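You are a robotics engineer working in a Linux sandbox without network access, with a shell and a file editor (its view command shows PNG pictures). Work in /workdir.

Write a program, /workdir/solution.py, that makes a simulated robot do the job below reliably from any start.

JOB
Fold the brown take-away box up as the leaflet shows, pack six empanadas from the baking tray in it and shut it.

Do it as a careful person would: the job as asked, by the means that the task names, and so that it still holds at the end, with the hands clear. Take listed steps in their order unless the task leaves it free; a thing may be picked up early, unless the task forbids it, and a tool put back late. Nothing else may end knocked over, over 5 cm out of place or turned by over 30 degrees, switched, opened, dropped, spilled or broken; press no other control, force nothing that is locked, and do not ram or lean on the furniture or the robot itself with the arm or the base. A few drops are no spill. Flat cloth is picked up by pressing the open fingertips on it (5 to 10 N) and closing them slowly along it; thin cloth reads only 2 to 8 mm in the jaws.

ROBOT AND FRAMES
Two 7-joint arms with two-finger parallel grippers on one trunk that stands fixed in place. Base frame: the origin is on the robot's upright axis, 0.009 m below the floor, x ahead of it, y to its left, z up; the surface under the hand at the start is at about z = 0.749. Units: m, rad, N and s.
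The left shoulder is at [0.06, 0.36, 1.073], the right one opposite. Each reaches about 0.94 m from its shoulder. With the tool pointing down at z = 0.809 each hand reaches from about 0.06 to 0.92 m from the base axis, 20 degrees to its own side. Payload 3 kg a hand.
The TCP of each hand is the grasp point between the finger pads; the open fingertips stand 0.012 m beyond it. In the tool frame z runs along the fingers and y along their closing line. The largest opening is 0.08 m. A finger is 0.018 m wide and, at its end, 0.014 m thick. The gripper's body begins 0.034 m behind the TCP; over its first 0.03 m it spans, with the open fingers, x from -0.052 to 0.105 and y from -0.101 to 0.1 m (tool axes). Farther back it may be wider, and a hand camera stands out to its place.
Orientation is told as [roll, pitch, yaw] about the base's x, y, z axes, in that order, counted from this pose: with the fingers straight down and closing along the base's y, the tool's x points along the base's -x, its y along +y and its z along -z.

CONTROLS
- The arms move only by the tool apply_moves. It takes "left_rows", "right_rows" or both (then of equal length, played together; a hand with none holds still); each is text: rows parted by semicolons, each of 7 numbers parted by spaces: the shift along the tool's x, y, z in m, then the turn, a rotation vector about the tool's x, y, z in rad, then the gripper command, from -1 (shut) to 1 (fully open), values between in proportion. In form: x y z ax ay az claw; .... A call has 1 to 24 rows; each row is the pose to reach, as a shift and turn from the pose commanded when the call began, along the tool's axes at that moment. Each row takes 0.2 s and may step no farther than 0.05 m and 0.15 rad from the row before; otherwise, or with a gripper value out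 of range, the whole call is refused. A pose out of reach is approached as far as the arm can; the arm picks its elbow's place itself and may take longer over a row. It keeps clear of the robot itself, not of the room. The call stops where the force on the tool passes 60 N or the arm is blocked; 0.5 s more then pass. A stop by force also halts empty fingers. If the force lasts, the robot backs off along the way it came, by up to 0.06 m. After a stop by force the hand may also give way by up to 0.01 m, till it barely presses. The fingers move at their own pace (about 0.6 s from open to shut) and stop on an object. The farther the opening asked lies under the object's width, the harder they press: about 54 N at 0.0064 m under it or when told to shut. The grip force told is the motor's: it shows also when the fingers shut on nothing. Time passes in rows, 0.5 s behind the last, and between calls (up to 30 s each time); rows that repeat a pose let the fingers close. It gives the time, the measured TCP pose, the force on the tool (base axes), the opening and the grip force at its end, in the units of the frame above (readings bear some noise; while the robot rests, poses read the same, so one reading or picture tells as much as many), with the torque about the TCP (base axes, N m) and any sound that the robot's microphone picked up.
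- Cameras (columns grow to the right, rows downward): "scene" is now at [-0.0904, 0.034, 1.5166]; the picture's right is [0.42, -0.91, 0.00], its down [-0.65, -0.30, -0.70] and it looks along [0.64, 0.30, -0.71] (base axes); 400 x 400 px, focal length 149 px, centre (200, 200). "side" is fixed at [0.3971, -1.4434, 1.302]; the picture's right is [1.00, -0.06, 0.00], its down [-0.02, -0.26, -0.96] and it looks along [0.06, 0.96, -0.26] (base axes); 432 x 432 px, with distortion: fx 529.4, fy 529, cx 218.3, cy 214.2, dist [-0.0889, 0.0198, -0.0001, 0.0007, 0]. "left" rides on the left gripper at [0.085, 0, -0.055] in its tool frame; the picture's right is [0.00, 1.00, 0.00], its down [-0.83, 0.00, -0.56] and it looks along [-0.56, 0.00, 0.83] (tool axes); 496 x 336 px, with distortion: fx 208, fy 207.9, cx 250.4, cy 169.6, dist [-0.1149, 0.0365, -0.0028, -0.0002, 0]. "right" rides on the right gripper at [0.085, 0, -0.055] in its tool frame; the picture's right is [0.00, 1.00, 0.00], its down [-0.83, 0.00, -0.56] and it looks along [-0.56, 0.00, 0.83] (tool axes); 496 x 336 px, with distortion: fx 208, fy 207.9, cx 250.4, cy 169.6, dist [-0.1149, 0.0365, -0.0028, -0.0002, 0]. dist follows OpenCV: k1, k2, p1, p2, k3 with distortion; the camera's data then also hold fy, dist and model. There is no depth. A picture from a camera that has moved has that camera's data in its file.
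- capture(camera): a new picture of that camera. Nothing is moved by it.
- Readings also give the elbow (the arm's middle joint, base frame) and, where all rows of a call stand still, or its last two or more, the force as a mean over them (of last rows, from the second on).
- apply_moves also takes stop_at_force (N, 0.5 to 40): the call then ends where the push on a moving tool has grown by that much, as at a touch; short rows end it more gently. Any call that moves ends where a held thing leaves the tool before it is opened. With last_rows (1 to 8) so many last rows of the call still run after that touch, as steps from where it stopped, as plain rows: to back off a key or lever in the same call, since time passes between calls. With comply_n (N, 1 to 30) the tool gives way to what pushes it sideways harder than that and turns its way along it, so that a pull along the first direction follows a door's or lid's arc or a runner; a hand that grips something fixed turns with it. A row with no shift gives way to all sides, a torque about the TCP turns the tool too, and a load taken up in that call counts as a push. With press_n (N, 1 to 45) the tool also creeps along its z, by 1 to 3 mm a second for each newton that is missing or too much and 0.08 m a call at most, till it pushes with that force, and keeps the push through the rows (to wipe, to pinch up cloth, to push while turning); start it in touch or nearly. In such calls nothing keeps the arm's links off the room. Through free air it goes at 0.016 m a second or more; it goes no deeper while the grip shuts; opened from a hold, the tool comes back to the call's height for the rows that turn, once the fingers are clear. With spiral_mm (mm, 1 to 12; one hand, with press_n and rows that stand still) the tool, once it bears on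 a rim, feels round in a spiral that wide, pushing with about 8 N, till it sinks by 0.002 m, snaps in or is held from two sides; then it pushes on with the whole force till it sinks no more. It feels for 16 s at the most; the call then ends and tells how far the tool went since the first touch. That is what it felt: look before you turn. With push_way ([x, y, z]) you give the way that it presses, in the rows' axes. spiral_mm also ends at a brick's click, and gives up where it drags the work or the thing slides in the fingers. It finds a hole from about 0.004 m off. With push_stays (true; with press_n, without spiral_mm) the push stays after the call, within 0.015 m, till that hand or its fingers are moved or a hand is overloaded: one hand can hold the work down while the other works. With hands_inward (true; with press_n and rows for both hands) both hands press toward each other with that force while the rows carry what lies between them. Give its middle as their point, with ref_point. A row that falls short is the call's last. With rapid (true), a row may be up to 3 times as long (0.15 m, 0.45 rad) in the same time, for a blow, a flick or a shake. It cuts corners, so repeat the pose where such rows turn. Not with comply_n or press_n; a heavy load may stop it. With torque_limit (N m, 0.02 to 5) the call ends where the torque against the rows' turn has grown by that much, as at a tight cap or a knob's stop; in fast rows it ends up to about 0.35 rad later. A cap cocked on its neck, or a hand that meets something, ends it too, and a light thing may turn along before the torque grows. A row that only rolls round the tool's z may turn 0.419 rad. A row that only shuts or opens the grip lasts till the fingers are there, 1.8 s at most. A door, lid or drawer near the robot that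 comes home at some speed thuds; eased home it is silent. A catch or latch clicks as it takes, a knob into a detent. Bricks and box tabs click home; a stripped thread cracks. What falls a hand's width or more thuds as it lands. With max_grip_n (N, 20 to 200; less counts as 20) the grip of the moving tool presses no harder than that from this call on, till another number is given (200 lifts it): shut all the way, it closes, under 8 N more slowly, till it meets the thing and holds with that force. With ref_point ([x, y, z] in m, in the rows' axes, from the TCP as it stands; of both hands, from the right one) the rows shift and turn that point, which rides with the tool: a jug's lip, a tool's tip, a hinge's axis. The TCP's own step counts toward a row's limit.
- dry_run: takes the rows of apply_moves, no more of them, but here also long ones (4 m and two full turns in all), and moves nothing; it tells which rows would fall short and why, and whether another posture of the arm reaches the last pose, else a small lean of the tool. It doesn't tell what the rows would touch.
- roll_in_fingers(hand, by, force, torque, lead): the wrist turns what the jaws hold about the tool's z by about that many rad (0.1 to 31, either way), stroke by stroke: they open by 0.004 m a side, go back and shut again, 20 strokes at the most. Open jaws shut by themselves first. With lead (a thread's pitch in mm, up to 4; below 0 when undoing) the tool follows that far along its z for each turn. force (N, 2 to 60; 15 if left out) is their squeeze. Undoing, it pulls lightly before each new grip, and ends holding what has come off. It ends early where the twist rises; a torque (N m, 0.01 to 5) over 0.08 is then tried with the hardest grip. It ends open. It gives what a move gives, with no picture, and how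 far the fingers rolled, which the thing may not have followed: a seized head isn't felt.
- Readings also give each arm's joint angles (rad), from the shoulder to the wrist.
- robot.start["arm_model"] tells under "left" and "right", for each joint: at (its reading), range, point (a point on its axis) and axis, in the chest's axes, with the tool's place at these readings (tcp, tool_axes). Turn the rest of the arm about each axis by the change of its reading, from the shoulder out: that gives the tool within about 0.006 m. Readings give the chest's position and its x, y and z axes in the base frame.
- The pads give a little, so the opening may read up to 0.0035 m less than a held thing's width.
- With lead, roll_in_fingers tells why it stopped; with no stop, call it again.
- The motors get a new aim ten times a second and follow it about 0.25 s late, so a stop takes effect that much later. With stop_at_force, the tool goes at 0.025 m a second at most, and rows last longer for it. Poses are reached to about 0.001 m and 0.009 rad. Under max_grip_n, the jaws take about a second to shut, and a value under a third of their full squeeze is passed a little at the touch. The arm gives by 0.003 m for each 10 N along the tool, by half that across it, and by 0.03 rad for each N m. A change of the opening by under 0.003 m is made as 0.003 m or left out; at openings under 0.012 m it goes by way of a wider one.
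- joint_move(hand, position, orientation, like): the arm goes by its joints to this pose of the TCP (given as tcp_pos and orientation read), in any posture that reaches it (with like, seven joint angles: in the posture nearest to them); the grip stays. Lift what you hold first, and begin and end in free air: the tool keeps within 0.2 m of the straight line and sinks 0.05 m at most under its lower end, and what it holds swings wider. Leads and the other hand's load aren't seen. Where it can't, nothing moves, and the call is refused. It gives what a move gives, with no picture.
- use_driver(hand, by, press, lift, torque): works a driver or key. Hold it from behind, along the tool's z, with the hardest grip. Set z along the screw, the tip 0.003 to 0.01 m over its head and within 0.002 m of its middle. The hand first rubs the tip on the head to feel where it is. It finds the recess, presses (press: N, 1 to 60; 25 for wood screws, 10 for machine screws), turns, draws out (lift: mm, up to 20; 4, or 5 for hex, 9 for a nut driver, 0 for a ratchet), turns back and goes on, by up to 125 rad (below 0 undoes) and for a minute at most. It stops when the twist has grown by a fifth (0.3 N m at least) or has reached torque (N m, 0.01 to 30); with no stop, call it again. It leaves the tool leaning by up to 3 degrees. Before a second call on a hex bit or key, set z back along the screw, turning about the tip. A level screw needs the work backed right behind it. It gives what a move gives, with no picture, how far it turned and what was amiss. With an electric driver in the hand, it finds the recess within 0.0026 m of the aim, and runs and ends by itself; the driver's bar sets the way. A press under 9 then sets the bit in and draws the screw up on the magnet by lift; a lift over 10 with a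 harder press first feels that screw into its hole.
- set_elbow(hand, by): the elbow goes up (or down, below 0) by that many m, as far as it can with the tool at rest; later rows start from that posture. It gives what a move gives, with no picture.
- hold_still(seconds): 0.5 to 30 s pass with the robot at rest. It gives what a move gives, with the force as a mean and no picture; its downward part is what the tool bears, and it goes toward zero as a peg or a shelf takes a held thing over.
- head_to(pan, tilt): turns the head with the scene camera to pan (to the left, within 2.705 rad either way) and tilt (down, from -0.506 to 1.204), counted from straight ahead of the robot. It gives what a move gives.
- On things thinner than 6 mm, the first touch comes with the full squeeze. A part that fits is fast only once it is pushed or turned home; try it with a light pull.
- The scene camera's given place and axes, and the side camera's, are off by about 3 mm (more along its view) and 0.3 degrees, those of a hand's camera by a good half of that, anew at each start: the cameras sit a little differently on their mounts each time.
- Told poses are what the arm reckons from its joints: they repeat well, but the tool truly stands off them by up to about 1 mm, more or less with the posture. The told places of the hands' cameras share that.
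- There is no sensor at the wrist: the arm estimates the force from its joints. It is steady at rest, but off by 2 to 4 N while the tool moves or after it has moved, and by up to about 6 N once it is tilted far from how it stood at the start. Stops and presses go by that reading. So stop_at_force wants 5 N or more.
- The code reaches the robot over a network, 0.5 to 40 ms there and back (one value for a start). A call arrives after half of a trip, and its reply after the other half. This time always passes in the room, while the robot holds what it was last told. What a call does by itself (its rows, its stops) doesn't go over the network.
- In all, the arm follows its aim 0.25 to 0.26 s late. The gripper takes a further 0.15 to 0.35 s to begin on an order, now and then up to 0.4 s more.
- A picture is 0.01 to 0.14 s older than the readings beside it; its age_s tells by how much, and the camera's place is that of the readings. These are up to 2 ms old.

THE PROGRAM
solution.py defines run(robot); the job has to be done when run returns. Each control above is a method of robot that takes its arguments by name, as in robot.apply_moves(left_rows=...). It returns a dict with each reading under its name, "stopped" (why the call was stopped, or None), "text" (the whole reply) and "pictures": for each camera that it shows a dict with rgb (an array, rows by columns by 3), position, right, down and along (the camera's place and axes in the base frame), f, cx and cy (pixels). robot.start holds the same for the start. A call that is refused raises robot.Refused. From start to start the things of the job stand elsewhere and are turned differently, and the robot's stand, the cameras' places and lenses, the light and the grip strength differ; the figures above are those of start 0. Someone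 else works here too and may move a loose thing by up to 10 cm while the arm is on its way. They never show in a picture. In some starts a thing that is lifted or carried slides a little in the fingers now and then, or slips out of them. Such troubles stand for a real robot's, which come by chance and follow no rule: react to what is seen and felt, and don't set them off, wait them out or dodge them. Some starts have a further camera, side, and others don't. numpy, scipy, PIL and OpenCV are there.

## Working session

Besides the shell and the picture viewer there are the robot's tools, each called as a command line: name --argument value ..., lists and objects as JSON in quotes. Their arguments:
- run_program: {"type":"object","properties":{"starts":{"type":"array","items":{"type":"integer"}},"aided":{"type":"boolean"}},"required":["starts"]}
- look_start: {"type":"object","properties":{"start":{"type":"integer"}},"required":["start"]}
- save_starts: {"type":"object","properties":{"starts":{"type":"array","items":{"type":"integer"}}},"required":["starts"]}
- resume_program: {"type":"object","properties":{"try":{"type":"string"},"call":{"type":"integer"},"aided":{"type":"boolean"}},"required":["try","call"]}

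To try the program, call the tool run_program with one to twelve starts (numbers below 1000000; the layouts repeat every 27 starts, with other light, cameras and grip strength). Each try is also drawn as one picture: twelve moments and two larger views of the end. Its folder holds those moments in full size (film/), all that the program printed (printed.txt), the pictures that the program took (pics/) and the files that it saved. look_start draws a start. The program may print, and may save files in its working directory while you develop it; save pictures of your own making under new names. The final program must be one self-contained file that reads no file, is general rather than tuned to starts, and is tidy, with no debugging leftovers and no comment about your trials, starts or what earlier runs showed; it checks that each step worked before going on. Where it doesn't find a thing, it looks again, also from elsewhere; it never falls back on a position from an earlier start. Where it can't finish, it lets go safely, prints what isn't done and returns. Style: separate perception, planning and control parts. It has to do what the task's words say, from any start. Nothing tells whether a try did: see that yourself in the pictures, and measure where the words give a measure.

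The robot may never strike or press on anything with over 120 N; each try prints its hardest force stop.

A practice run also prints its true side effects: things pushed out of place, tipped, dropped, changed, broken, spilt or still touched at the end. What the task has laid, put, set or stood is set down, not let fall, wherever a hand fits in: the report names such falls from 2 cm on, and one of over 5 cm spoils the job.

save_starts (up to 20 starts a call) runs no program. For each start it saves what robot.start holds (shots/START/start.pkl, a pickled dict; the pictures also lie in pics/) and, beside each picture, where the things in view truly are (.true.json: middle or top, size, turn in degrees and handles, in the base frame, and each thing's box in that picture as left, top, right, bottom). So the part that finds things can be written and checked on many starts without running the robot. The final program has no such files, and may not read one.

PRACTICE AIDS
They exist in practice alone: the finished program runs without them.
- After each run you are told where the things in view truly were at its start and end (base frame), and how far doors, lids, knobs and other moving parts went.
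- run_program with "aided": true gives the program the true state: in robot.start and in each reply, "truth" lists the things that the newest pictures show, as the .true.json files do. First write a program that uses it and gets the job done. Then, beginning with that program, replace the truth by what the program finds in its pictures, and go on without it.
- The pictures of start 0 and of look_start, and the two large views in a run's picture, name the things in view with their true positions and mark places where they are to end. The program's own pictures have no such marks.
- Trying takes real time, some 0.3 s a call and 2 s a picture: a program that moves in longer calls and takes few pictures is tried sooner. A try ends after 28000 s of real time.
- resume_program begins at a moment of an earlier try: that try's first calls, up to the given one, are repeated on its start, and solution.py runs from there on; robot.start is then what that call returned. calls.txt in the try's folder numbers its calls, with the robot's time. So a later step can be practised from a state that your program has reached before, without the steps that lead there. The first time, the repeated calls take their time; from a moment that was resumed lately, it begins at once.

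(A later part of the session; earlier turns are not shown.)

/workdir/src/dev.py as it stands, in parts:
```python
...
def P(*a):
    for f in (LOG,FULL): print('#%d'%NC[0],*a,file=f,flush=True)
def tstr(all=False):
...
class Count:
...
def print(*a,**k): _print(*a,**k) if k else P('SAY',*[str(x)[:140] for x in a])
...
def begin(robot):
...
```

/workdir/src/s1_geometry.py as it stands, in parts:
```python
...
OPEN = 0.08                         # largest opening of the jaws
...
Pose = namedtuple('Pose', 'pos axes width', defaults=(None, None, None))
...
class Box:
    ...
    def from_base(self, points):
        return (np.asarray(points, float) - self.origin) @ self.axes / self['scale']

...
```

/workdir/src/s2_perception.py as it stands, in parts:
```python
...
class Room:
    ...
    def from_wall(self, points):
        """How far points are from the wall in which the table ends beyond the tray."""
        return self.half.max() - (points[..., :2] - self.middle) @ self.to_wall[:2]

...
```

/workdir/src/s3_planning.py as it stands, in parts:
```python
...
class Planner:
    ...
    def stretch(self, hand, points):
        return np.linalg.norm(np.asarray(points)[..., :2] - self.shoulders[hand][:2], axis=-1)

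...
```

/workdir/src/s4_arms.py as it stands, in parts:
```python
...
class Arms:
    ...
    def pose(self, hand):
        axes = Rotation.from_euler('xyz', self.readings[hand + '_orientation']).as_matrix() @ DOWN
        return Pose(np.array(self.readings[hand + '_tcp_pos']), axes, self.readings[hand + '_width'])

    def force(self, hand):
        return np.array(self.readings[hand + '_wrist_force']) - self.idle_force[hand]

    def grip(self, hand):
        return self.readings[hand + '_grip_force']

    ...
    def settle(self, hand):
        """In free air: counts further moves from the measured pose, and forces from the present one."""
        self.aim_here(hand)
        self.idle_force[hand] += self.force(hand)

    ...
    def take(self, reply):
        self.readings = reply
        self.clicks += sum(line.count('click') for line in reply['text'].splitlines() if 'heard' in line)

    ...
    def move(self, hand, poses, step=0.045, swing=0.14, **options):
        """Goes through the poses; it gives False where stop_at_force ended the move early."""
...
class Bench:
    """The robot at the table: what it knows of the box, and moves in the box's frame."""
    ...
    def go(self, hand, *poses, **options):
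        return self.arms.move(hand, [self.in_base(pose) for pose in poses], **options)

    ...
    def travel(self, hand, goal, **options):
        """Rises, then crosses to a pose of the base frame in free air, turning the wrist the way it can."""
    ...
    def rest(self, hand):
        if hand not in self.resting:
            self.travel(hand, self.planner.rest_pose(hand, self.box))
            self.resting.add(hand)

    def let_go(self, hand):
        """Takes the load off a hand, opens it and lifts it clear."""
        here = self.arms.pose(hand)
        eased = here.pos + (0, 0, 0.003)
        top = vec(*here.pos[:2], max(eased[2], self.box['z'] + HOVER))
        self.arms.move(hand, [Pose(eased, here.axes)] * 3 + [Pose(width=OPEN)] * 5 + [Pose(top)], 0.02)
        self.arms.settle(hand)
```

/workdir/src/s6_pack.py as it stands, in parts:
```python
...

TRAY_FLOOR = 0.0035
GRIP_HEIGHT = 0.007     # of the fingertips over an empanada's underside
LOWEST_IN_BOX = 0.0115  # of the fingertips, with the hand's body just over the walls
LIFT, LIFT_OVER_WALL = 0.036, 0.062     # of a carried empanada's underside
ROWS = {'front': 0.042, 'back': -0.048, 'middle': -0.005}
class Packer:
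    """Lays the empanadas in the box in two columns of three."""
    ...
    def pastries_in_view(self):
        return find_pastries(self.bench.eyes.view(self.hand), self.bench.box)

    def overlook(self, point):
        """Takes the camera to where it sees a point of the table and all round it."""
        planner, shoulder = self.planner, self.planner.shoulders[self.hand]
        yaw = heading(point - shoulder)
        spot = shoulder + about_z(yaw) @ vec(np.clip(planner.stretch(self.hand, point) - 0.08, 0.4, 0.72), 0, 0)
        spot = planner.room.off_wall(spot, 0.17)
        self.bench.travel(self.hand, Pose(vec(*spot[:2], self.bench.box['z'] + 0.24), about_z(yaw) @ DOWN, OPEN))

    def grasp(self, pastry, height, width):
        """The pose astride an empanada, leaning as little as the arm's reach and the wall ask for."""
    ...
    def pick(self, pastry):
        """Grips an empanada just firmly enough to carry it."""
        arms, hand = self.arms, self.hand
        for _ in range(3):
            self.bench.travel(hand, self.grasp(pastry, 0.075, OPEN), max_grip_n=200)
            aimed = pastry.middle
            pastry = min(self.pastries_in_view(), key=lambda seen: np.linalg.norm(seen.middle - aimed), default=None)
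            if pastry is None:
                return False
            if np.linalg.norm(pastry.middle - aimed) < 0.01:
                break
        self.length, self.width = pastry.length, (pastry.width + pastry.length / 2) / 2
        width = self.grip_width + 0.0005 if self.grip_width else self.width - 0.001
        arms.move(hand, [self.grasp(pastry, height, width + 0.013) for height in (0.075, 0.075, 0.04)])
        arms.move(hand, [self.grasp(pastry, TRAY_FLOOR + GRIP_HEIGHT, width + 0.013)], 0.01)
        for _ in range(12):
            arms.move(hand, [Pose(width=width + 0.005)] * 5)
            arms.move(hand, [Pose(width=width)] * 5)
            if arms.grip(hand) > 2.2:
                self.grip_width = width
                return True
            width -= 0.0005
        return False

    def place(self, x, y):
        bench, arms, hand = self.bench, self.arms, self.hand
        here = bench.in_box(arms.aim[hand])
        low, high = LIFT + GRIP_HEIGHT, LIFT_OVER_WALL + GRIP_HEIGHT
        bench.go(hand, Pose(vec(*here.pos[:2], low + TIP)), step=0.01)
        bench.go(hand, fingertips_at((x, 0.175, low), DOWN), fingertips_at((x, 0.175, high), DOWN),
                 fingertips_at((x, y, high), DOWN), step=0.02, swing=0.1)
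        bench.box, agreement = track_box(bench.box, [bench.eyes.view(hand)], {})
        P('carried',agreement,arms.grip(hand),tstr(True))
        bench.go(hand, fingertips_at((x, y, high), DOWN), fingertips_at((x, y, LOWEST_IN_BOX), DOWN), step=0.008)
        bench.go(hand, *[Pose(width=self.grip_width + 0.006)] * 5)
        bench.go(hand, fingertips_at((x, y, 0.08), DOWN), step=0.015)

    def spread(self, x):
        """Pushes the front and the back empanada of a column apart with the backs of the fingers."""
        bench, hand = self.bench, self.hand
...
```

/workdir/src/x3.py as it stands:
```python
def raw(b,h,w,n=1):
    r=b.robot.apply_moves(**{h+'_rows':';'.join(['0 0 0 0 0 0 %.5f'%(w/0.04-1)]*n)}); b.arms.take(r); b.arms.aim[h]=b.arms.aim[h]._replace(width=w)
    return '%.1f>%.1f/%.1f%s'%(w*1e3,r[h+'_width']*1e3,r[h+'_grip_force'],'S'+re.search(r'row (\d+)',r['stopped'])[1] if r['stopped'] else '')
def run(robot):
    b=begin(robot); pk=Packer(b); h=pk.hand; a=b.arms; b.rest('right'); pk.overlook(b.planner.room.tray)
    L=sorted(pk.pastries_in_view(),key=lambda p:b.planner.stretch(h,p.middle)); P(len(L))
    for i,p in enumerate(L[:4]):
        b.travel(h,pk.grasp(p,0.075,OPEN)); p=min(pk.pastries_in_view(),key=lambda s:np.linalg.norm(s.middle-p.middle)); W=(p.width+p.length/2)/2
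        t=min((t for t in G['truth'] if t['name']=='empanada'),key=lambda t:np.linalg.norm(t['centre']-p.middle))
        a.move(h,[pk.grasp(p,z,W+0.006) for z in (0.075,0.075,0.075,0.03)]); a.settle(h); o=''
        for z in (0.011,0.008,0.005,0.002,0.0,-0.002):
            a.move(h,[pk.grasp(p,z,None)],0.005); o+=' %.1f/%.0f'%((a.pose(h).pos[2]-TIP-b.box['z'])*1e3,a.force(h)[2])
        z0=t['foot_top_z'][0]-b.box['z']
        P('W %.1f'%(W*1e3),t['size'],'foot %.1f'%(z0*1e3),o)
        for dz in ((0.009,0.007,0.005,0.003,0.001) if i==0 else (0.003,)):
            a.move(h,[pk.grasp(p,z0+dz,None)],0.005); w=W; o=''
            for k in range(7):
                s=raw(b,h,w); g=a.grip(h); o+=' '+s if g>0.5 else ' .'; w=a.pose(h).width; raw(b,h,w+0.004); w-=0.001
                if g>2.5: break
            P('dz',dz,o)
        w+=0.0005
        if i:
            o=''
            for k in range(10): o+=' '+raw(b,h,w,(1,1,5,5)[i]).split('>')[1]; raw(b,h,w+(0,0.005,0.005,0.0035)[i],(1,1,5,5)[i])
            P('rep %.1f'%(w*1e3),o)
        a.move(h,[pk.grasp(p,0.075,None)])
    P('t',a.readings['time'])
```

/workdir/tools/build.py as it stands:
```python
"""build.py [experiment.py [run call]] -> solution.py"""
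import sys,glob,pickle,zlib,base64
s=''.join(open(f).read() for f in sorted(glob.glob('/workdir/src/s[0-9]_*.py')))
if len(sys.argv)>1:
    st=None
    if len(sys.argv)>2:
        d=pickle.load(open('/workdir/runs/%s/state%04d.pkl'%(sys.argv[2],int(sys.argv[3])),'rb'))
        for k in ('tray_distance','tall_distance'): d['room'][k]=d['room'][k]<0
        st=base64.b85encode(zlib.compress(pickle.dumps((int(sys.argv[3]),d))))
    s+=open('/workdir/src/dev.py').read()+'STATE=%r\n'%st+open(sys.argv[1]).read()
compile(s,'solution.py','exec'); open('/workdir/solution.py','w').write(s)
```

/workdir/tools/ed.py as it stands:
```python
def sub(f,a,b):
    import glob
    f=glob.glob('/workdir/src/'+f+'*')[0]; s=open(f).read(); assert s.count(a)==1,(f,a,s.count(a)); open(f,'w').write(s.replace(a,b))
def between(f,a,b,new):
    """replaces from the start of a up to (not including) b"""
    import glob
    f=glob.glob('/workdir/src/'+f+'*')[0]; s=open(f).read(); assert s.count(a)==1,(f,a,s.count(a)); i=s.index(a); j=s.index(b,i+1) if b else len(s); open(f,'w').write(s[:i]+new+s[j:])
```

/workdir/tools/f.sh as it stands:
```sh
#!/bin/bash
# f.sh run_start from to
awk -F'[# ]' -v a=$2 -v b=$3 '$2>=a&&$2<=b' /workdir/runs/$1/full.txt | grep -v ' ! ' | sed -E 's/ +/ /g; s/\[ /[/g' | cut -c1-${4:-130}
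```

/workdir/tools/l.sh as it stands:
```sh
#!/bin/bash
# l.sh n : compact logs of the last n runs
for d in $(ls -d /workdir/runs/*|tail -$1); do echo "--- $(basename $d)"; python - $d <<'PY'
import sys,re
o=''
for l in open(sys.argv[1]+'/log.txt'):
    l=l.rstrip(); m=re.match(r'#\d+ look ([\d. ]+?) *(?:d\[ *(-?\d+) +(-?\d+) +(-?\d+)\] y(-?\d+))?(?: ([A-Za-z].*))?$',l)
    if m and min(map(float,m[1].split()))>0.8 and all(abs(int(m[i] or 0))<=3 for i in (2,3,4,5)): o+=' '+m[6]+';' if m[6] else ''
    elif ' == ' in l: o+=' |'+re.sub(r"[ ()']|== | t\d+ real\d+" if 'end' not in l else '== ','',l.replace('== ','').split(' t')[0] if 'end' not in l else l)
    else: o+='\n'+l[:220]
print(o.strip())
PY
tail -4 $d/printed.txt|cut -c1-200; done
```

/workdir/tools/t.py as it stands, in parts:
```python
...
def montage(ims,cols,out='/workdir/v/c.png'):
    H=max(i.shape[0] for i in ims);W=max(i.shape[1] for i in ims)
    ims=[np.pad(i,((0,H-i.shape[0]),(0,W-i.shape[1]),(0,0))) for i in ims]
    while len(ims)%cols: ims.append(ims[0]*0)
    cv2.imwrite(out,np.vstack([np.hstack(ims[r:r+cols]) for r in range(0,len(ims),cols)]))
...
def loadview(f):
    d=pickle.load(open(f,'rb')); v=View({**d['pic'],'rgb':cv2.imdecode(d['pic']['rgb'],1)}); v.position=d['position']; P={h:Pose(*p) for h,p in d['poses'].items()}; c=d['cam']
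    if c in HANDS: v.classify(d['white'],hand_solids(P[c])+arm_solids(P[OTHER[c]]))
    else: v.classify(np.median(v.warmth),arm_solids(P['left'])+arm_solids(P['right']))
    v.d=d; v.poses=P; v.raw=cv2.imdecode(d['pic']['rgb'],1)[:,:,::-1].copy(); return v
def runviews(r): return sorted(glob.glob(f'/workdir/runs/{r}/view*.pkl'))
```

```bash
cd /workdir && for r in "25 70" "98 113" "146 161" "191 218"; do tools/f.sh 059_start10 $r | grep raw | sed -E 's/.* l\[([-0-9 ]+)\] .*F\[.* (-?[0-9]+)\] w([0-9.\/]+) g([0-9]+).*/\3g\4F\2/' | tr '\n' ' '; echo; echo; done; grep ' ! ' runs/059_start10/log.txt | cut -c1-20 | awk '{print $1}' | tr '\n' ' '; sed -n 99,102p runs/059_start10/calls.txt | cut -c1-200
```

```text
42.0/42.3g0F-1 46.0/46.0g0F-1 41.1/41.0g0F-1 45.1/45.1g0F-1 40.3/40.1g2F-2 44.3/44.3g0F-1 38.2/39.3g6F0 42.3/42.2g0F-1 42.3/42.3g0F0 46.1/46.3g0F0 41.3/41.3g1F0 45.4/45.3g0F0 39.3/40.3g6F1 43.2/43.3g0F-1 43.2/42.3g0F0 47.2/47.2g0F0 42.3/42.2g0F0 46.1/46.3g0F0 41.3/41.3g1F0 45.4/45.3g0F0 40.6/40.3g0F0 44.5/44.6g0F0 39.5/39.6g0F0 43.6/43.5g0F0 38.5/38.5g0F0 42.5/42.5g0F0 37.4/37.5g0F0 41.5/41.4g0F0 41.5/42.3g0F1 45.5/45.5g0F1 40.6/40.5g0F1 44.5/44.6g0F1 39.5/39.6g0F1 43.6/43.5g0F1 38.5/38.5g0F1 42.5/42.5g0F1 37.4/37.5g0F1 41.5/41.4g0F1 36.1/36.4g0F1 40.0/40.1g0F1 35.1/35.1g0F1 39.1/39.1g0F1 

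42.0/42.5g0F-1 46.0/46.0g0F-1 41.1/41.0g0F-1 45.1/45.1g0F-1 40.0/40.1g0F-1 44.1/44.0g0F-1 39.1/39.0g0F-1 43.2/43.1g0F-1 38.1/38.1g0F-1 42.1/42.1g0F-1 37.3/37.1g1F-1 41.3/41.3g0F-1 36.7/36.3g3F-1 40.6/40.7g0F-1 

42.0/42.1g0F0 46.0/46.0g0F0 40.7/41.0g0F0 44.7/44.7g0F0 39.6/39.7g0F0 43.7/43.6g0F0 38.7/38.6g0F0 42.6/42.7g0F0 37.8/37.7g0F0 41.9/41.8g0F0 37.1/36.8g2F0 41.0/41.1g0F0 36.5/36.1g3F0 40.6/40.5g0F0 

42.0/42.4g1F0 46.0/46.0g0F0 41.2/41.0g1F0 45.2/45.2g0F0 39.3/40.2g6F0 43.2/43.3g0F0 38.7/38.8g9F0 42.6/42.3g0F0 39.4/38.8g5F0 42.4/42.3g0F0 39.3/38.8g6F0 42.3/42.3g0F0 39.0/38.8g8F0 42.0/42.3g0F0 39.0/38.8g0F0 42.0/42.3g0F0 39.0/38.8g0F0 42.0/42.3g0F0 39.0/38.8g0F0 42.0/42.3g0F0 39.0/38.8g0F0 42.0/42.3g0F0 39.0/38.8g0F0 42.0/42.3g0F0 39.0/38.8g0F0 42.0/42.3g0F0 

#32 #39 #120 #122 #124 #132 #162 #164 #166 #168 #170 #172 #174 #176 #178 #180 #197 #199 #205 99 101.6 s apply_moves
100 102.5 s apply_moves
101 103.7 s apply_moves
102 105.3 s apply_moves
```

```bash
cd /workdir && python - <<'E'
exec(open('tools/t.py').read())
ims=[]
for f in runviews('059_start10')[-4:]:
    v=loadview(f); ims.append(cv2.resize(v.raw[:260,100:440],None,fx=1.5,fy=1.5)); print(f[-8:],v.poses['left'].pos,[(t['centre'],t['size'],t['tilt']) for t in v.d['truth'] if t['name']=='empanada' and t['centre'][0]<0.5])
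montage(ims,2)
E
```

```text
0017.pkl [0.3264 0.5598 0.82  ] [([0.326, 0.559, 0.749], [0.084, 0.042, 0.023], 0), ([0.338, 0.48, 0.749], [0.084, 0.042, 0.023], 0), ([0.45, 0.496, 0.749], [0.084, 0.042, 0.023], 0), ([0.439, 0.575, 0.749], [0.084, 0.042, 0.023], 0)]
0091.pkl [0.4496 0.4964 0.8198] [([0.326, 0.559, 0.749], [0.084, 0.042, 0.023], 0), ([0.348, 0.508, 0.749], [0.084, 0.042, 0.023], 0), ([0.45, 0.497, 0.749], [0.084, 0.042, 0.023], 0), ([0.439, 0.575, 0.749], [0.084, 0.042, 0.023], 0)]
0139.pkl [0.4384 0.5752 0.8203] [([0.326, 0.559, 0.749], [0.084, 0.042, 0.023], 0), ([0.348, 0.508, 0.749], [0.084, 0.042, 0.023], 0), ([0.449, 0.496, 0.749], [0.084, 0.042, 0.023], 0), ([0.439, 0.575, 0.749], [0.084, 0.042, 0.023], 0)]
0184.pkl [0.5622 0.5117 0.8196] [([0.326, 0.559, 0.749], [0.084, 0.042, 0.023], 0), ([0.348, 0.508, 0.749], [0.084, 0.042, 0.023], 0), ([0.449, 0.496, 0.749], [0.084, 0.042, 0.023], 0), ([0.439, 0.576, 0.749], [0.084, 0.042, 0.023], 0)]
```

View /workdir/v/c.png

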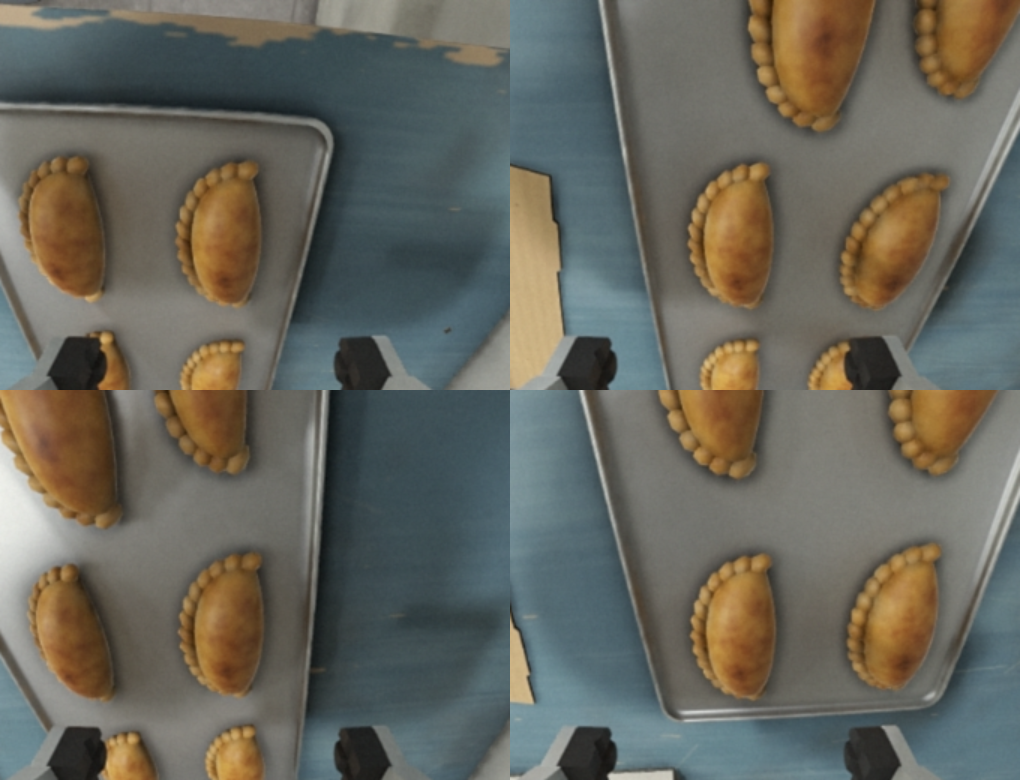

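```bash
cd /workdir
python - <<'E'
s=open('src/x3.py').read()
s=s[:s.index('def run')]+'''def run(robot):
    b=G['bench']=Bench(Count(robot)); h='left'; a=b.arms
    for n in (1,6):
      for sg in (-1,1):
        for d in (0.4,0.6,0.8,1.0,1.2,1.4,1.6,2.0,2.4,2.8,3.4):
            raw(b,h,0.06); raw(b,h,0.05); w=a.pose(h).width; t=a.readings['time']; o=raw(b,h,w+sg*d/1e3,n); t=a.readings['time']-t
            P(n,sg*d,'%.1f'%(w*1e3),o,'%.1fs'%t,raw(b,h,w+sg*d/1e3,6),raw(b,h,w+sg*d/1e3,1))
'''
open('src/x4.py','w').write(s)
E
python tools/build.py src/x4.py
```

```text
(no output)
```

run_program --starts '[10]' --aided true

```text
start 10: the program ran to its end; ended at 254 s after 220 calls; force stops 0; side effects: none; picture: runs/060_start10/film.png
truly, at the start (base frame, m): brown take-away box middle [0.511, 0.181, 0.734], turned 175.0 degrees; empanada middle [0.326, 0.559, 0.749], turned -168.0 degrees; brown take-away box inside top [0.511, 0.18, 0.736], turned 175.0 degrees; empanada middle [0.338, 0.48, 0.749], turned -175.0 degrees; empanada middle [0.551, 0.592, 0.749], turned -169.0 degrees; empanada middle [0.563, 0.513, 0.749], turned -174.0 degrees; empanada middle [0.45, 0.496, 0.749], turned -170.0 degrees; empanada middle [0.439, 0.575, 0.749], turned -177.0 degrees; brown take-away box back wall middle [0.499, 0.05, 0.734], turned to -0.0 degrees (shut 90.0, open 0.0); brown take-away box lid middle [0.487, -0.077, 0.734], turned to 0.0 degrees (shut 90.0, open 0.0); brown take-away box right back ear middle [0.367, 0.062, 0.734], turned to 0.0 degrees (shut 90.0, open 0.0); baking tray middle [0.445, 0.535, 0.738], turned -82.0 degrees; brown take-away box left back ear middle [0.63, 0.038, 0.734], turned to 0.0 degrees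 (shut 90.0, open 0.0); brown take-away box right lid wing middle [0.364, -0.07, 0.734], turned to 0.0 degrees (shut 90.0, open 0.0); brown take-away box left lid wing middle [0.609, -0.092, 0.734], turned to 0.0 degrees (shut 90.0, open 0.0); brown take-away box right side middle [0.379, 0.193, 0.734], turned to 0.0 degrees (shut 90.0, open 0.0)
truly, at the end (base frame, m): brown take-away box middle [0.511, 0.181, 0.734], turned 175.0 degrees; empanada middle [0.326, 0.559, 0.749], turned -168.0 degrees; brown take-away box inside top [0.511, 0.18, 0.736], turned 175.0 degrees; empanada middle [0.338, 0.48, 0.749], turned -175.0 degrees; empanada middle [0.551, 0.592, 0.749], turned -169.0 degrees; empanada middle [0.563, 0.513, 0.749], turned -174.0 degrees; empanada middle [0.45, 0.496, 0.749], turned -170.0 degrees; empanada middle [0.439, 0.575, 0.749], turned -177.0 degrees; brown take-away box back wall middle [0.499, 0.05, 0.734], turned to -0.0 degrees (shut 90.0, open 0.0); brown take-away box lid middle [0.487, -0.077, 0.734], turned to 0.0 degrees (shut 90.0, open 0.0); brown take-away box right back ear middle [0.367, 0.062, 0.734], turned to 0.0 degrees (shut 90.0, open 0.0); baking tray middle [0.445, 0.535, 0.738], turned -82.0 degrees; brown take-away box left back ear middle [0.63, 0.038, 0.734], turned to 0.0 degrees (shut 90.0, open 0.0); brown take-away box right lid wing middle [0.364, -0.07, 0.734], turned to 0.0 degrees (shut 90.0, open 0.0); brown take-away box left lid wing middle [0.609, -0.092, 0.734], turned to 0.0 degrees (shut 90.0, open 0.0); brown take-away box right side middle [0.379, 0.193, 0.734], turned to 0.0 degrees (shut 90.0, open 0.0)
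truly, parts that move: brown take-away box back wall turns from 90 (shut) to 0 (open) degrees: -0 at the start, -0 to -0 on the way, -0 at the end; brown take-away box lid turns from 90 (shut) to 0 (open) degrees: 0 at the start, 0 to 0 on the way, 0 at the end; brown take-away box right back ear turns from 90 (shut) to 0 (open) degrees: 0 at the start, 0 to 0 on the way, 0 at the end; brown take-away box left back ear turns from 90 (shut) to 0 (open) degrees: 0 at the start, 0 to 0 on the way, 0 at the end; brown take-away box right lid wing turns from 90 (shut) to 0 (open) degrees: 0 at the start, 0 to 0 on the way, 0 at the end; brown take-away box left lid wing turns from 90 (shut) to 0 (open) degrees: 0 at the start, 0 to 0 on the way, 0 at the end; brown take-away box right side turns from 90 (shut) to 0 (open) degrees: 0 at the start, 0 to 0 on the way, 0 at the end
```

```bash
cd /workdir && tools/l.sh 1 | grep -v ' ! ' | cut -d' ' -f2- | sed -E 's#/0\.[0-9]##g'
```

```text
060_start10
1 -0.4 50.1 49.7>50.1 0.7s 49.7>50.1 49.7>50.1
1 -0.6 50.1 49.5>50.1 0.8s 49.5>50.1 49.5>50.1
1 -0.8 50.1 49.3>50.1 0.7s 49.3>50.1 49.3>50.1
1 -1.0 50.1 49.1>50.1 0.7s 49.1>50.1 49.1>50.1
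1 -1.2 50.1 48.9>50.1 0.7s 48.9>50.1 48.9>50.1
1 -1.4 50.1 48.7>50.1 0.7s 48.7>50.1 48.7>50.1
1 -1.6 50.1 48.5>50.1 0.7s 48.5>50.1 48.5>50.1
1 -2.0 50.1 48.1>47.1 1.3s 48.1>47.1 48.1>47.1
1 -2.4 50.1 47.7>47.1 1.2s 47.7>47.1 47.7>47.1
1 -2.8 50.1 47.3>47.1 1.2s 47.3>47.1 47.3>47.1
1 -3.4 50.1 46.7>47.1 1.2s 46.7>47.1 46.7>47.1
1 0.4 50.1 50.5>50.1 0.8s 50.5>50.1 50.5>50.1
1 0.6 50.1 50.7>50.1 0.7s 50.7>50.1 50.7>50.1
1 0.8 50.1 50.9>50.1 0.7s 50.9>50.1 50.9>50.1
1 1.0 50.1 51.1>50.1 0.7s 51.1>50.1 51.1>50.1
1 1.2 50.1 51.3>50.1 0.7s 51.3>50.1 51.3>50.1
1 1.4 50.1 51.5>50.1 0.7s 51.5>50.1 51.5>50.1
1 1.6 50.1 51.7>50.1 0.8s 51.7>50.1 51.7>50.1
1 2.0 50.1 52.1>53.0 1.2s 52.1>53.0 52.1>53.0
1 2.4 50.1 52.5>53.0 1.2s 52.5>53.0 52.5>53.0
1 2.8 50.1 52.9>53.0 1.2s 52.9>53.0 52.9>53.0
1 3.4 50.1 53.5>54.0 1.2s 53.5>54.0 53.5>54.0
6 -0.4 50.1 49.7>50.1 1.7s 49.7>50.1 49.7>50.1
6 -0.6 50.1 49.5>50.1 1.7s 49.5>50.1 49.5>50.1
6 -0.8 50.1 49.3>50.1 1.7s 49.3>50.1 49.3>50.1
6 -1.0 50.1 49.1>50.1 1.7s 49.1>50.1 49.1>50.1
6 -1.2 50.1 48.9>50.1 1.7s 48.9>50.1 48.9>50.1
6 -1.4 50.1 48.7>50.1 1.7s 48.7>50.1 48.7>50.1
6 -1.6 50.1 48.5>50.1 1.7s 48.5>50.1 48.5>50.1
6 -2.0 50.1 48.1>47.1 1.7s 48.1>47.1 48.1>47.1
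6 -2.4 50.1 47.7>47.1 1.7s 47.7>47.1 47.7>47.1
6 -2.8 50.1 47.3>47.1 1.7s 47.3>47.1 47.3>47.1
6 -3.4 50.1 46.7>47.1 1.7s 46.7>47.1 46.7>47.1
6 0.4 50.1 50.5>50.1 1.7s 50.5>50.1 50.5>50.1
6 0.6 50.1 50.7>50.1 1.7s 50.7>50.1 50.7>50.1
6 0.8 50.1 50.9>50.1 1.8s 50.9>50.1 50.9>50.1
6 1.0 50.1 51.1>50.1 1.7s 51.1>50.1 51.1>50.1
6 1.2 50.1 51.3>50.1 1.7s 51.3>50.1 51.3>50.1
6 1.4 50.1 51.5>50.1 1.7s 51.5>50.1 51.5>50.1
6 1.6 50.1 51.7>50.1 1.7s 51.7>50.1 51.7>50.1
6 2.0 50.1 52.1>53.0 1.7s 52.1>53.0 52.1>53.0
6 2.4 50.1 52.5>53.0 1.7s 52.5>53.0 52.5>53.0
6 2.8 50.1 52.9>53.0 1.8s 52.9>53.0 52.9>53.0
6 3.4 50.1 53.5>54.0 1.7s 53.5>54.0 53.5>54.0
```

```bash
cd /workdir && python - <<'E'
s=open('src/x3.py').read()
s=s[:s.index('def run')]+'''def watch(b,h,w):
    r=b.robot.apply_moves(**{h+'_rows':'0.0003 0 0 0 0 0.003 %.5f;0 0 0 0 0 0 %.5f'%(b.arms.aim[h].width/0.04-1,w/0.04-1)}); b.arms.aim[h]=b.arms.aim[h]._replace(width=w); t0=b.arms.readings['time']; o='%.1f:'%(w*1e3)+('S' if r['stopped'] else ''); last=None
    for k in range(14):
        x=r[h+'_width']*1e3
        if last is None or abs(x-last)>0.15 or k==13: o+=' %.1fs %.1f/%.1f'%(r['time']-t0,x,r[h+'_grip_force']); last=x
        time.sleep(0.05); r=b.robot.dry_run(**{h+'_rows':'0 0 0 0 0 0 0'})
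        if h+'_width' not in r: r=b.robot.hold_still(seconds=0.5)
    b.arms.take(b.robot.hold_still(seconds=0.5)); return o
def run(robot):
    b=begin(robot); pk=Packer(b); h=pk.hand; a=b.arms; b.rest('right'); pk.overlook(b.planner.room.tray)
    L=sorted(pk.pastries_in_view(),key=lambda p:-b.planner.stretch(h,p.middle)); P(len(L),list(b.robot.dry_run(left_rows='0 0 0 0 0 0 0'))[:8])
    for i,p in enumerate(L[:5]):
        b.travel(h,pk.grasp(p,0.075,OPEN)); p=min(pk.pastries_in_view(),key=lambda s:np.linalg.norm(s.middle-p.middle)); W=(p.width+p.length/2)/2
        a.move(h,[pk.grasp(p,z,W+0.008) for z in (0.075,0.075,0.075,0.03)]); a.settle(h)
        a.move(h,[pk.grasp(p,0.007,None)],0.005); P('W %.1f'%(W*1e3),[t['centre'][:2] for t in G['truth'] if t['name']=='empanada' and t['centre'][0]<0.4])
        for k in range(6):
            w=a.pose(h).width
            if i<2: P(watch(b,h,w-(0.005 if k else 0.008)))
            else:
                raw(b,h,w-(0.003 if k else 0.005)); P(watch(b,h,a.pose(h).width-0.00215))
            g=a.grip(h); raw(b,h,a.pose(h).width+(0.004 if i<2 else 0.005))
            if g>1.6: break
        a.move(h,[pk.grasp(p,0.075,None)])
'''
open('src/x4.py','w').write(s)
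E
python tools/build.py src/x4.py
```

```text
(no output)
```

run_program --starts '[10]' --aided true

```text
start 10: the program ran to its end; ended at 458 s after 735 calls; force stops 0; side effects: empanada broken; empanada broken; picture: runs/061_start10/film.png
truly, at the start (base frame, m): brown take-away box middle [0.511, 0.181, 0.734], turned 175.0 degrees; empanada middle [0.326, 0.559, 0.749], turned -168.0 degrees; brown take-away box inside top [0.511, 0.18, 0.736], turned 175.0 degrees; empanada middle [0.338, 0.48, 0.749], turned -175.0 degrees; empanada middle [0.551, 0.592, 0.749], turned -169.0 degrees; empanada middle [0.563, 0.513, 0.749], turned -174.0 degrees; empanada middle [0.45, 0.496, 0.749], turned -170.0 degrees; empanada middle [0.439, 0.575, 0.749], turned -177.0 degrees; brown take-away box back wall middle [0.499, 0.05, 0.734], turned to -0.0 degrees (shut 90.0, open 0.0); brown take-away box lid middle [0.487, -0.077, 0.734], turned to 0.0 degrees (shut 90.0, open 0.0); brown take-away box right back ear middle [0.367, 0.062, 0.734], turned to 0.0 degrees (shut 90.0, open 0.0); baking tray middle [0.445, 0.535, 0.738], turned -82.0 degrees; brown take-away box left back ear middle [0.63, 0.038, 0.734], turned to 0.0 degrees (shut 90.0, open 0.0); brown take-away box right lid wing middle [0.364, -0.07, 0.734], turned to 0.0 degrees (shut 90.0, open 0.0); brown take-away box left lid wing middle [0.609, -0.092, 0.734], turned to 0.0 degrees (shut 90.0, open 0.0); brown take-away box right side middle [0.379, 0.193, 0.734], turned to 0.0 degrees (shut 90.0, open 0.0)
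truly, at the end (base frame, m): brown take-away box middle [0.511, 0.181, 0.734], turned 175.0 degrees; empanada middle [0.326, 0.559, 0.749], turned -168.0 degrees; brown take-away box inside top [0.511, 0.18, 0.736], turned 175.0 degrees; empanada middle [0.338, 0.48, 0.749], turned -175.0 degrees; empanada middle [0.551, 0.591, 0.749], turned -169.0 degrees; empanada middle [0.563, 0.513, 0.749], turned -174.0 degrees; empanada middle [0.45, 0.497, 0.749], turned -168.0 degrees; empanada middle [0.439, 0.575, 0.749], turned -177.0 degrees; baking tray middle [0.445, 0.535, 0.738], turned -82.0 degrees; brown take-away box right front ear middle [0.391, 0.325, 0.734], turned to -0.0 degrees (shut 90.0, open 0.0); brown take-away box inner wall middle [0.528, 0.37, 0.734], turned to -0.0 degrees (shut 90.0, open 0.0); brown take-away box wall top middle [0.525, 0.342, 0.734], turned to -0.0 degrees (shut 90.0, open 0.0); brown take-away box front wall middle [0.523, 0.313, 0.734], turned to -0.0 degrees (shut 90.0, open 0.0); scrap tray middle [0.718, -0.503, 0.746], turned -82.0 degrees; brown take-away box right side middle [0.379, 0.193, 0.734], turned to 0.0 degrees (shut 90.0, open 0.0); brown take-away box left front ear middle [0.655, 0.3, 0.734], turned to -0.0 degrees (shut 90.0, open 0.0)
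truly, parts that move: brown take-away box back wall turns from 90 (shut) to 0 (open) degrees: -0 at the start, -0 to -0 on the way, -0 at the end; brown take-away box lid turns from 90 (shut) to 0 (open) degrees: 0 at the start, 0 to 0 on the way, 0 at the end; brown take-away box right back ear turns from 90 (shut) to 0 (open) degrees: 0 at the start, 0 to 0 on the way, 0 at the end; brown take-away box left back ear turns from 90 (shut) to 0 (open) degrees: 0 at the start, 0 to 0 on the way, 0 at the end; brown take-away box right lid wing turns from 90 (shut) to 0 (open) degrees: 0 at the start, 0 to 0 on the way, 0 at the end; brown take-away box left lid wing turns from 90 (shut) to 0 (open) degrees: 0 at the start, 0 to 0 on the way, 0 at the end; brown take-away box right side turns from 90 (shut) to 0 (open) degrees: 0 at the start, 0 to 0 on the way, 0 at the end; brown take-away box inner wall turns from 90 (shut) to 0 (open) degrees: -0 at the start, -0 to -0 on the way, -0 at the end
```

```bash
cd /workdir && tools/l.sh 1 | grep -v ' ! ' | cut -d' ' -f2-
```

```text
061_start10
survey [0.511  0.1825 0.7327] yaw-5 scale 1.0000 d[ 0 -2  0] y0 {'left': 2, 'right': 2}
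5 ['stopped', 'text', 'every row is in reach', 'truth', 'pictures']
W 41.8 [[0.326, 0.559], [0.338, 0.48]]
42.1: 1.4s 42.0/0.2 15.2s 42.0/0.5
41.0: 1.4s 40.6/4.1 2.4s 41.2/0.2 15.1s 41.2/0.1
40.2: 1.4s 40.2/0.0 15.1s 40.2/0.2
39.2: 1.4s 39.3/0.1 15.1s 39.3/0.0
38.2: 1.4s 38.2/0.1 15.1s 38.2/0.0
37.3: 1.4s 37.2/0.2 15.1s 37.2/0.3
W 42.1 [[0.326, 0.559], [0.338, 0.48]]
42.1: 1.4s 42.0/0.0 15.2s 42.0/0.1
41.0: 1.4s 41.3/0.1 15.2s 41.3/0.0
40.2: 1.4s 40.3/0.0 15.2s 40.3/0.1
39.3: 1.4s 39.3/0.0 15.1s 39.3/0.1
38.3: 1.4s 38.4/0.1 15.1s 38.4/0.1
37.3: 1.4s 37.4/1.2 15.2s 37.4/1.0
W 41.6 [[0.326, 0.559], [0.338, 0.48]]
42.9: 1.4s 42.0/0.3 15.2s 42.0/0.2
41.8: 1.3s 41.2/1.4 15.1s 41.2/0.7
41.1: 1.5s 40.6/2.6 15.2s 40.6/2.9
W 42.4 [[0.326, 0.559], [0.338, 0.48]]
43.4: 1.4s 42.5/0.1 15.2s 42.5/0.1
42.4: 1.4s 41.6/0.3 15.2s 41.6/0.6
41.5: 1.5s 41.0/1.0 15.2s 41.0/1.4
40.8: 1.4s 40.3/3.0 15.1s 40.3/3.2
W 42.1 [[0.326, 0.559], [0.338, 0.48]]
42.9: 1.3s 42.0/0.4 15.1s 42.0/0.2
41.8: 1.4s 41.2/1.3 15.1s 41.2/1.4
41.1: 1.4s 40.6/2.4 15.1s 40.6/2.3
```

```bash
cd /workdir && python - <<'E'
exec(open('tools/t.py').read())
ims=[];w=[]
for n in (699,707,786):
    v=loadview('runs/058_start6/view%04d.pkl'%n); ims.append(v.raw); w.append(cv2.applyColorMap(np.clip((v.warmth-0.2)*200,0,255).astype(np.uint8),cv2.COLORMAP_JET))
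    cv2.drawContours(w[-1],cv2.findContours((v.warmth>0.72).astype(np.uint8),1,1)[0],-1,(0,0,0))
montage(ims+w,3)
E
```

```text
(no output)
```

View /workdir/v/c.png

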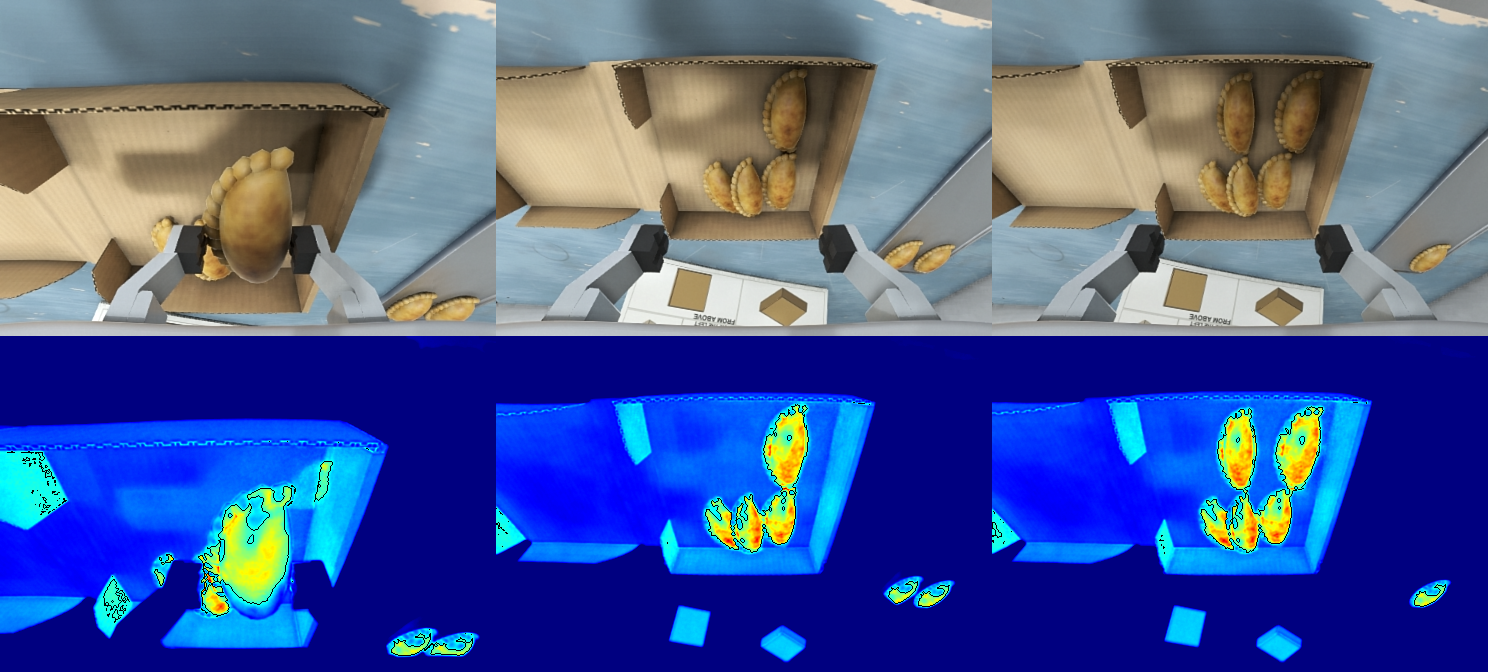

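```bash
cd /workdir && python - <<'E'
exec(open('/workdir/tools/ed.py').read())
between('s6','TRAY_FLOOR =','LIFT, LIFT_OVER','''TRAY_FLOOR = 0.004
GRIP_HEIGHT = 0.003     # of the fingertips over an empanada's underside
LOWEST_IN_BOX = 0.0105  # of the fingertips, with the hand's body just over the walls
''')
between('s6','''        width = self.grip_width + 0.0005''','''    def place(''','''        arms.move(hand, [self.grasp(pastry, height, self.width + 0.0073) for height in (0.075, 0.075, 0.075, 0.04)])
        arms.move(hand, [self.grasp(pastry, TRAY_FLOOR + GRIP_HEIGHT, None)], 0.008)
        return self.close_gently()

    def jog(self, change):
        self.arms.move(self.hand, [Pose(width=self.arms.pose(self.hand).width + change)] * 4)

    def close_gently(self):
        """Feels for the empanada a millimetre at a time.

        The jaws' least step is 3 mm, and they squeeze hard once the opening asked lies under
        the thing's width. So each touch is made by asking for 2.1 mm, which they round up.
        """
        self.jog(-0.005)
        for _ in range(8):
            self.jog(-0.0021)
            if self.arms.grip(self.hand) > 1.7:
                return True
            self.jog(0.005)
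            self.jog(-0.003)
        return False

''')
sub('s6','''        bench.go(hand, *[Pose(width=self.grip_width + 0.006)] * 5)
''','''        self.jog(0.005)
''')
sub('s6','''        P('carried',agreement,arms.grip(hand),tstr(True))
''','''        P('carried %.2f'%agreement,arms.grip(hand),tstr(True),held())
        if arms.grip(hand) < 0.7:
            return False
''')
sub('s6','''DOWN), step=0.015)

    def spread''','''DOWN), step=0.015)
        return True

    def spread''')
E
cat >> src/dev.py <<'E'
def held():
    b=G['bench']; p=b.arms.pose('left'); E=[t for t in G['truth'] if t['name']=='empanada']
    if not E: return 'none'
    t=min(E,key=lambda t:np.linalg.norm(t['centre']-p.pos)); return '%s t%d'%(np.round((t['centre']-p.pos)@p.axes*1e3).astype(int),t['tilt'])
E
cat > src/x4.py <<'E'
def run(robot):
    b=begin(robot); pk=Packer(b); h=pk.hand; a=b.arms; b.rest('right'); room=b.planner.room
    slots=[(x,y) for y in (0.0,0.07,0.14) for x in (0.0,-0.1)]
    for k in range(9):
      try:
        if not slots: break
        pk.overlook(room.tray); L=[p for p in pk.pastries_in_view() if b.box.from_base(p.middle)[1]>0.2]
        if not L: P('none seen'); break
        p=min(L,key=lambda p:b.planner.stretch(h,p.middle)); n=NC[0]; ok=pk.pick(p)
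        P(len(L),'pick',ok,NC[0]-n,'r%.2f wall%.3f W%.1f w%.1f g%.1f F%.0f'%(b.planner.stretch(h,p.middle),room.from_wall(p.middle),pk.width*1e3,a.pose(h).width*1e3,a.grip(h),a.force(h)[2]),held())
        if ok and pk.place(*slots[0]): slots.pop(0)
      except Trouble as e: P('TROUBLE',e); b.let_go(h)
    P('t',a.readings['time'])
E
python tools/build.py src/x4.py
```

```text
(no output)
```

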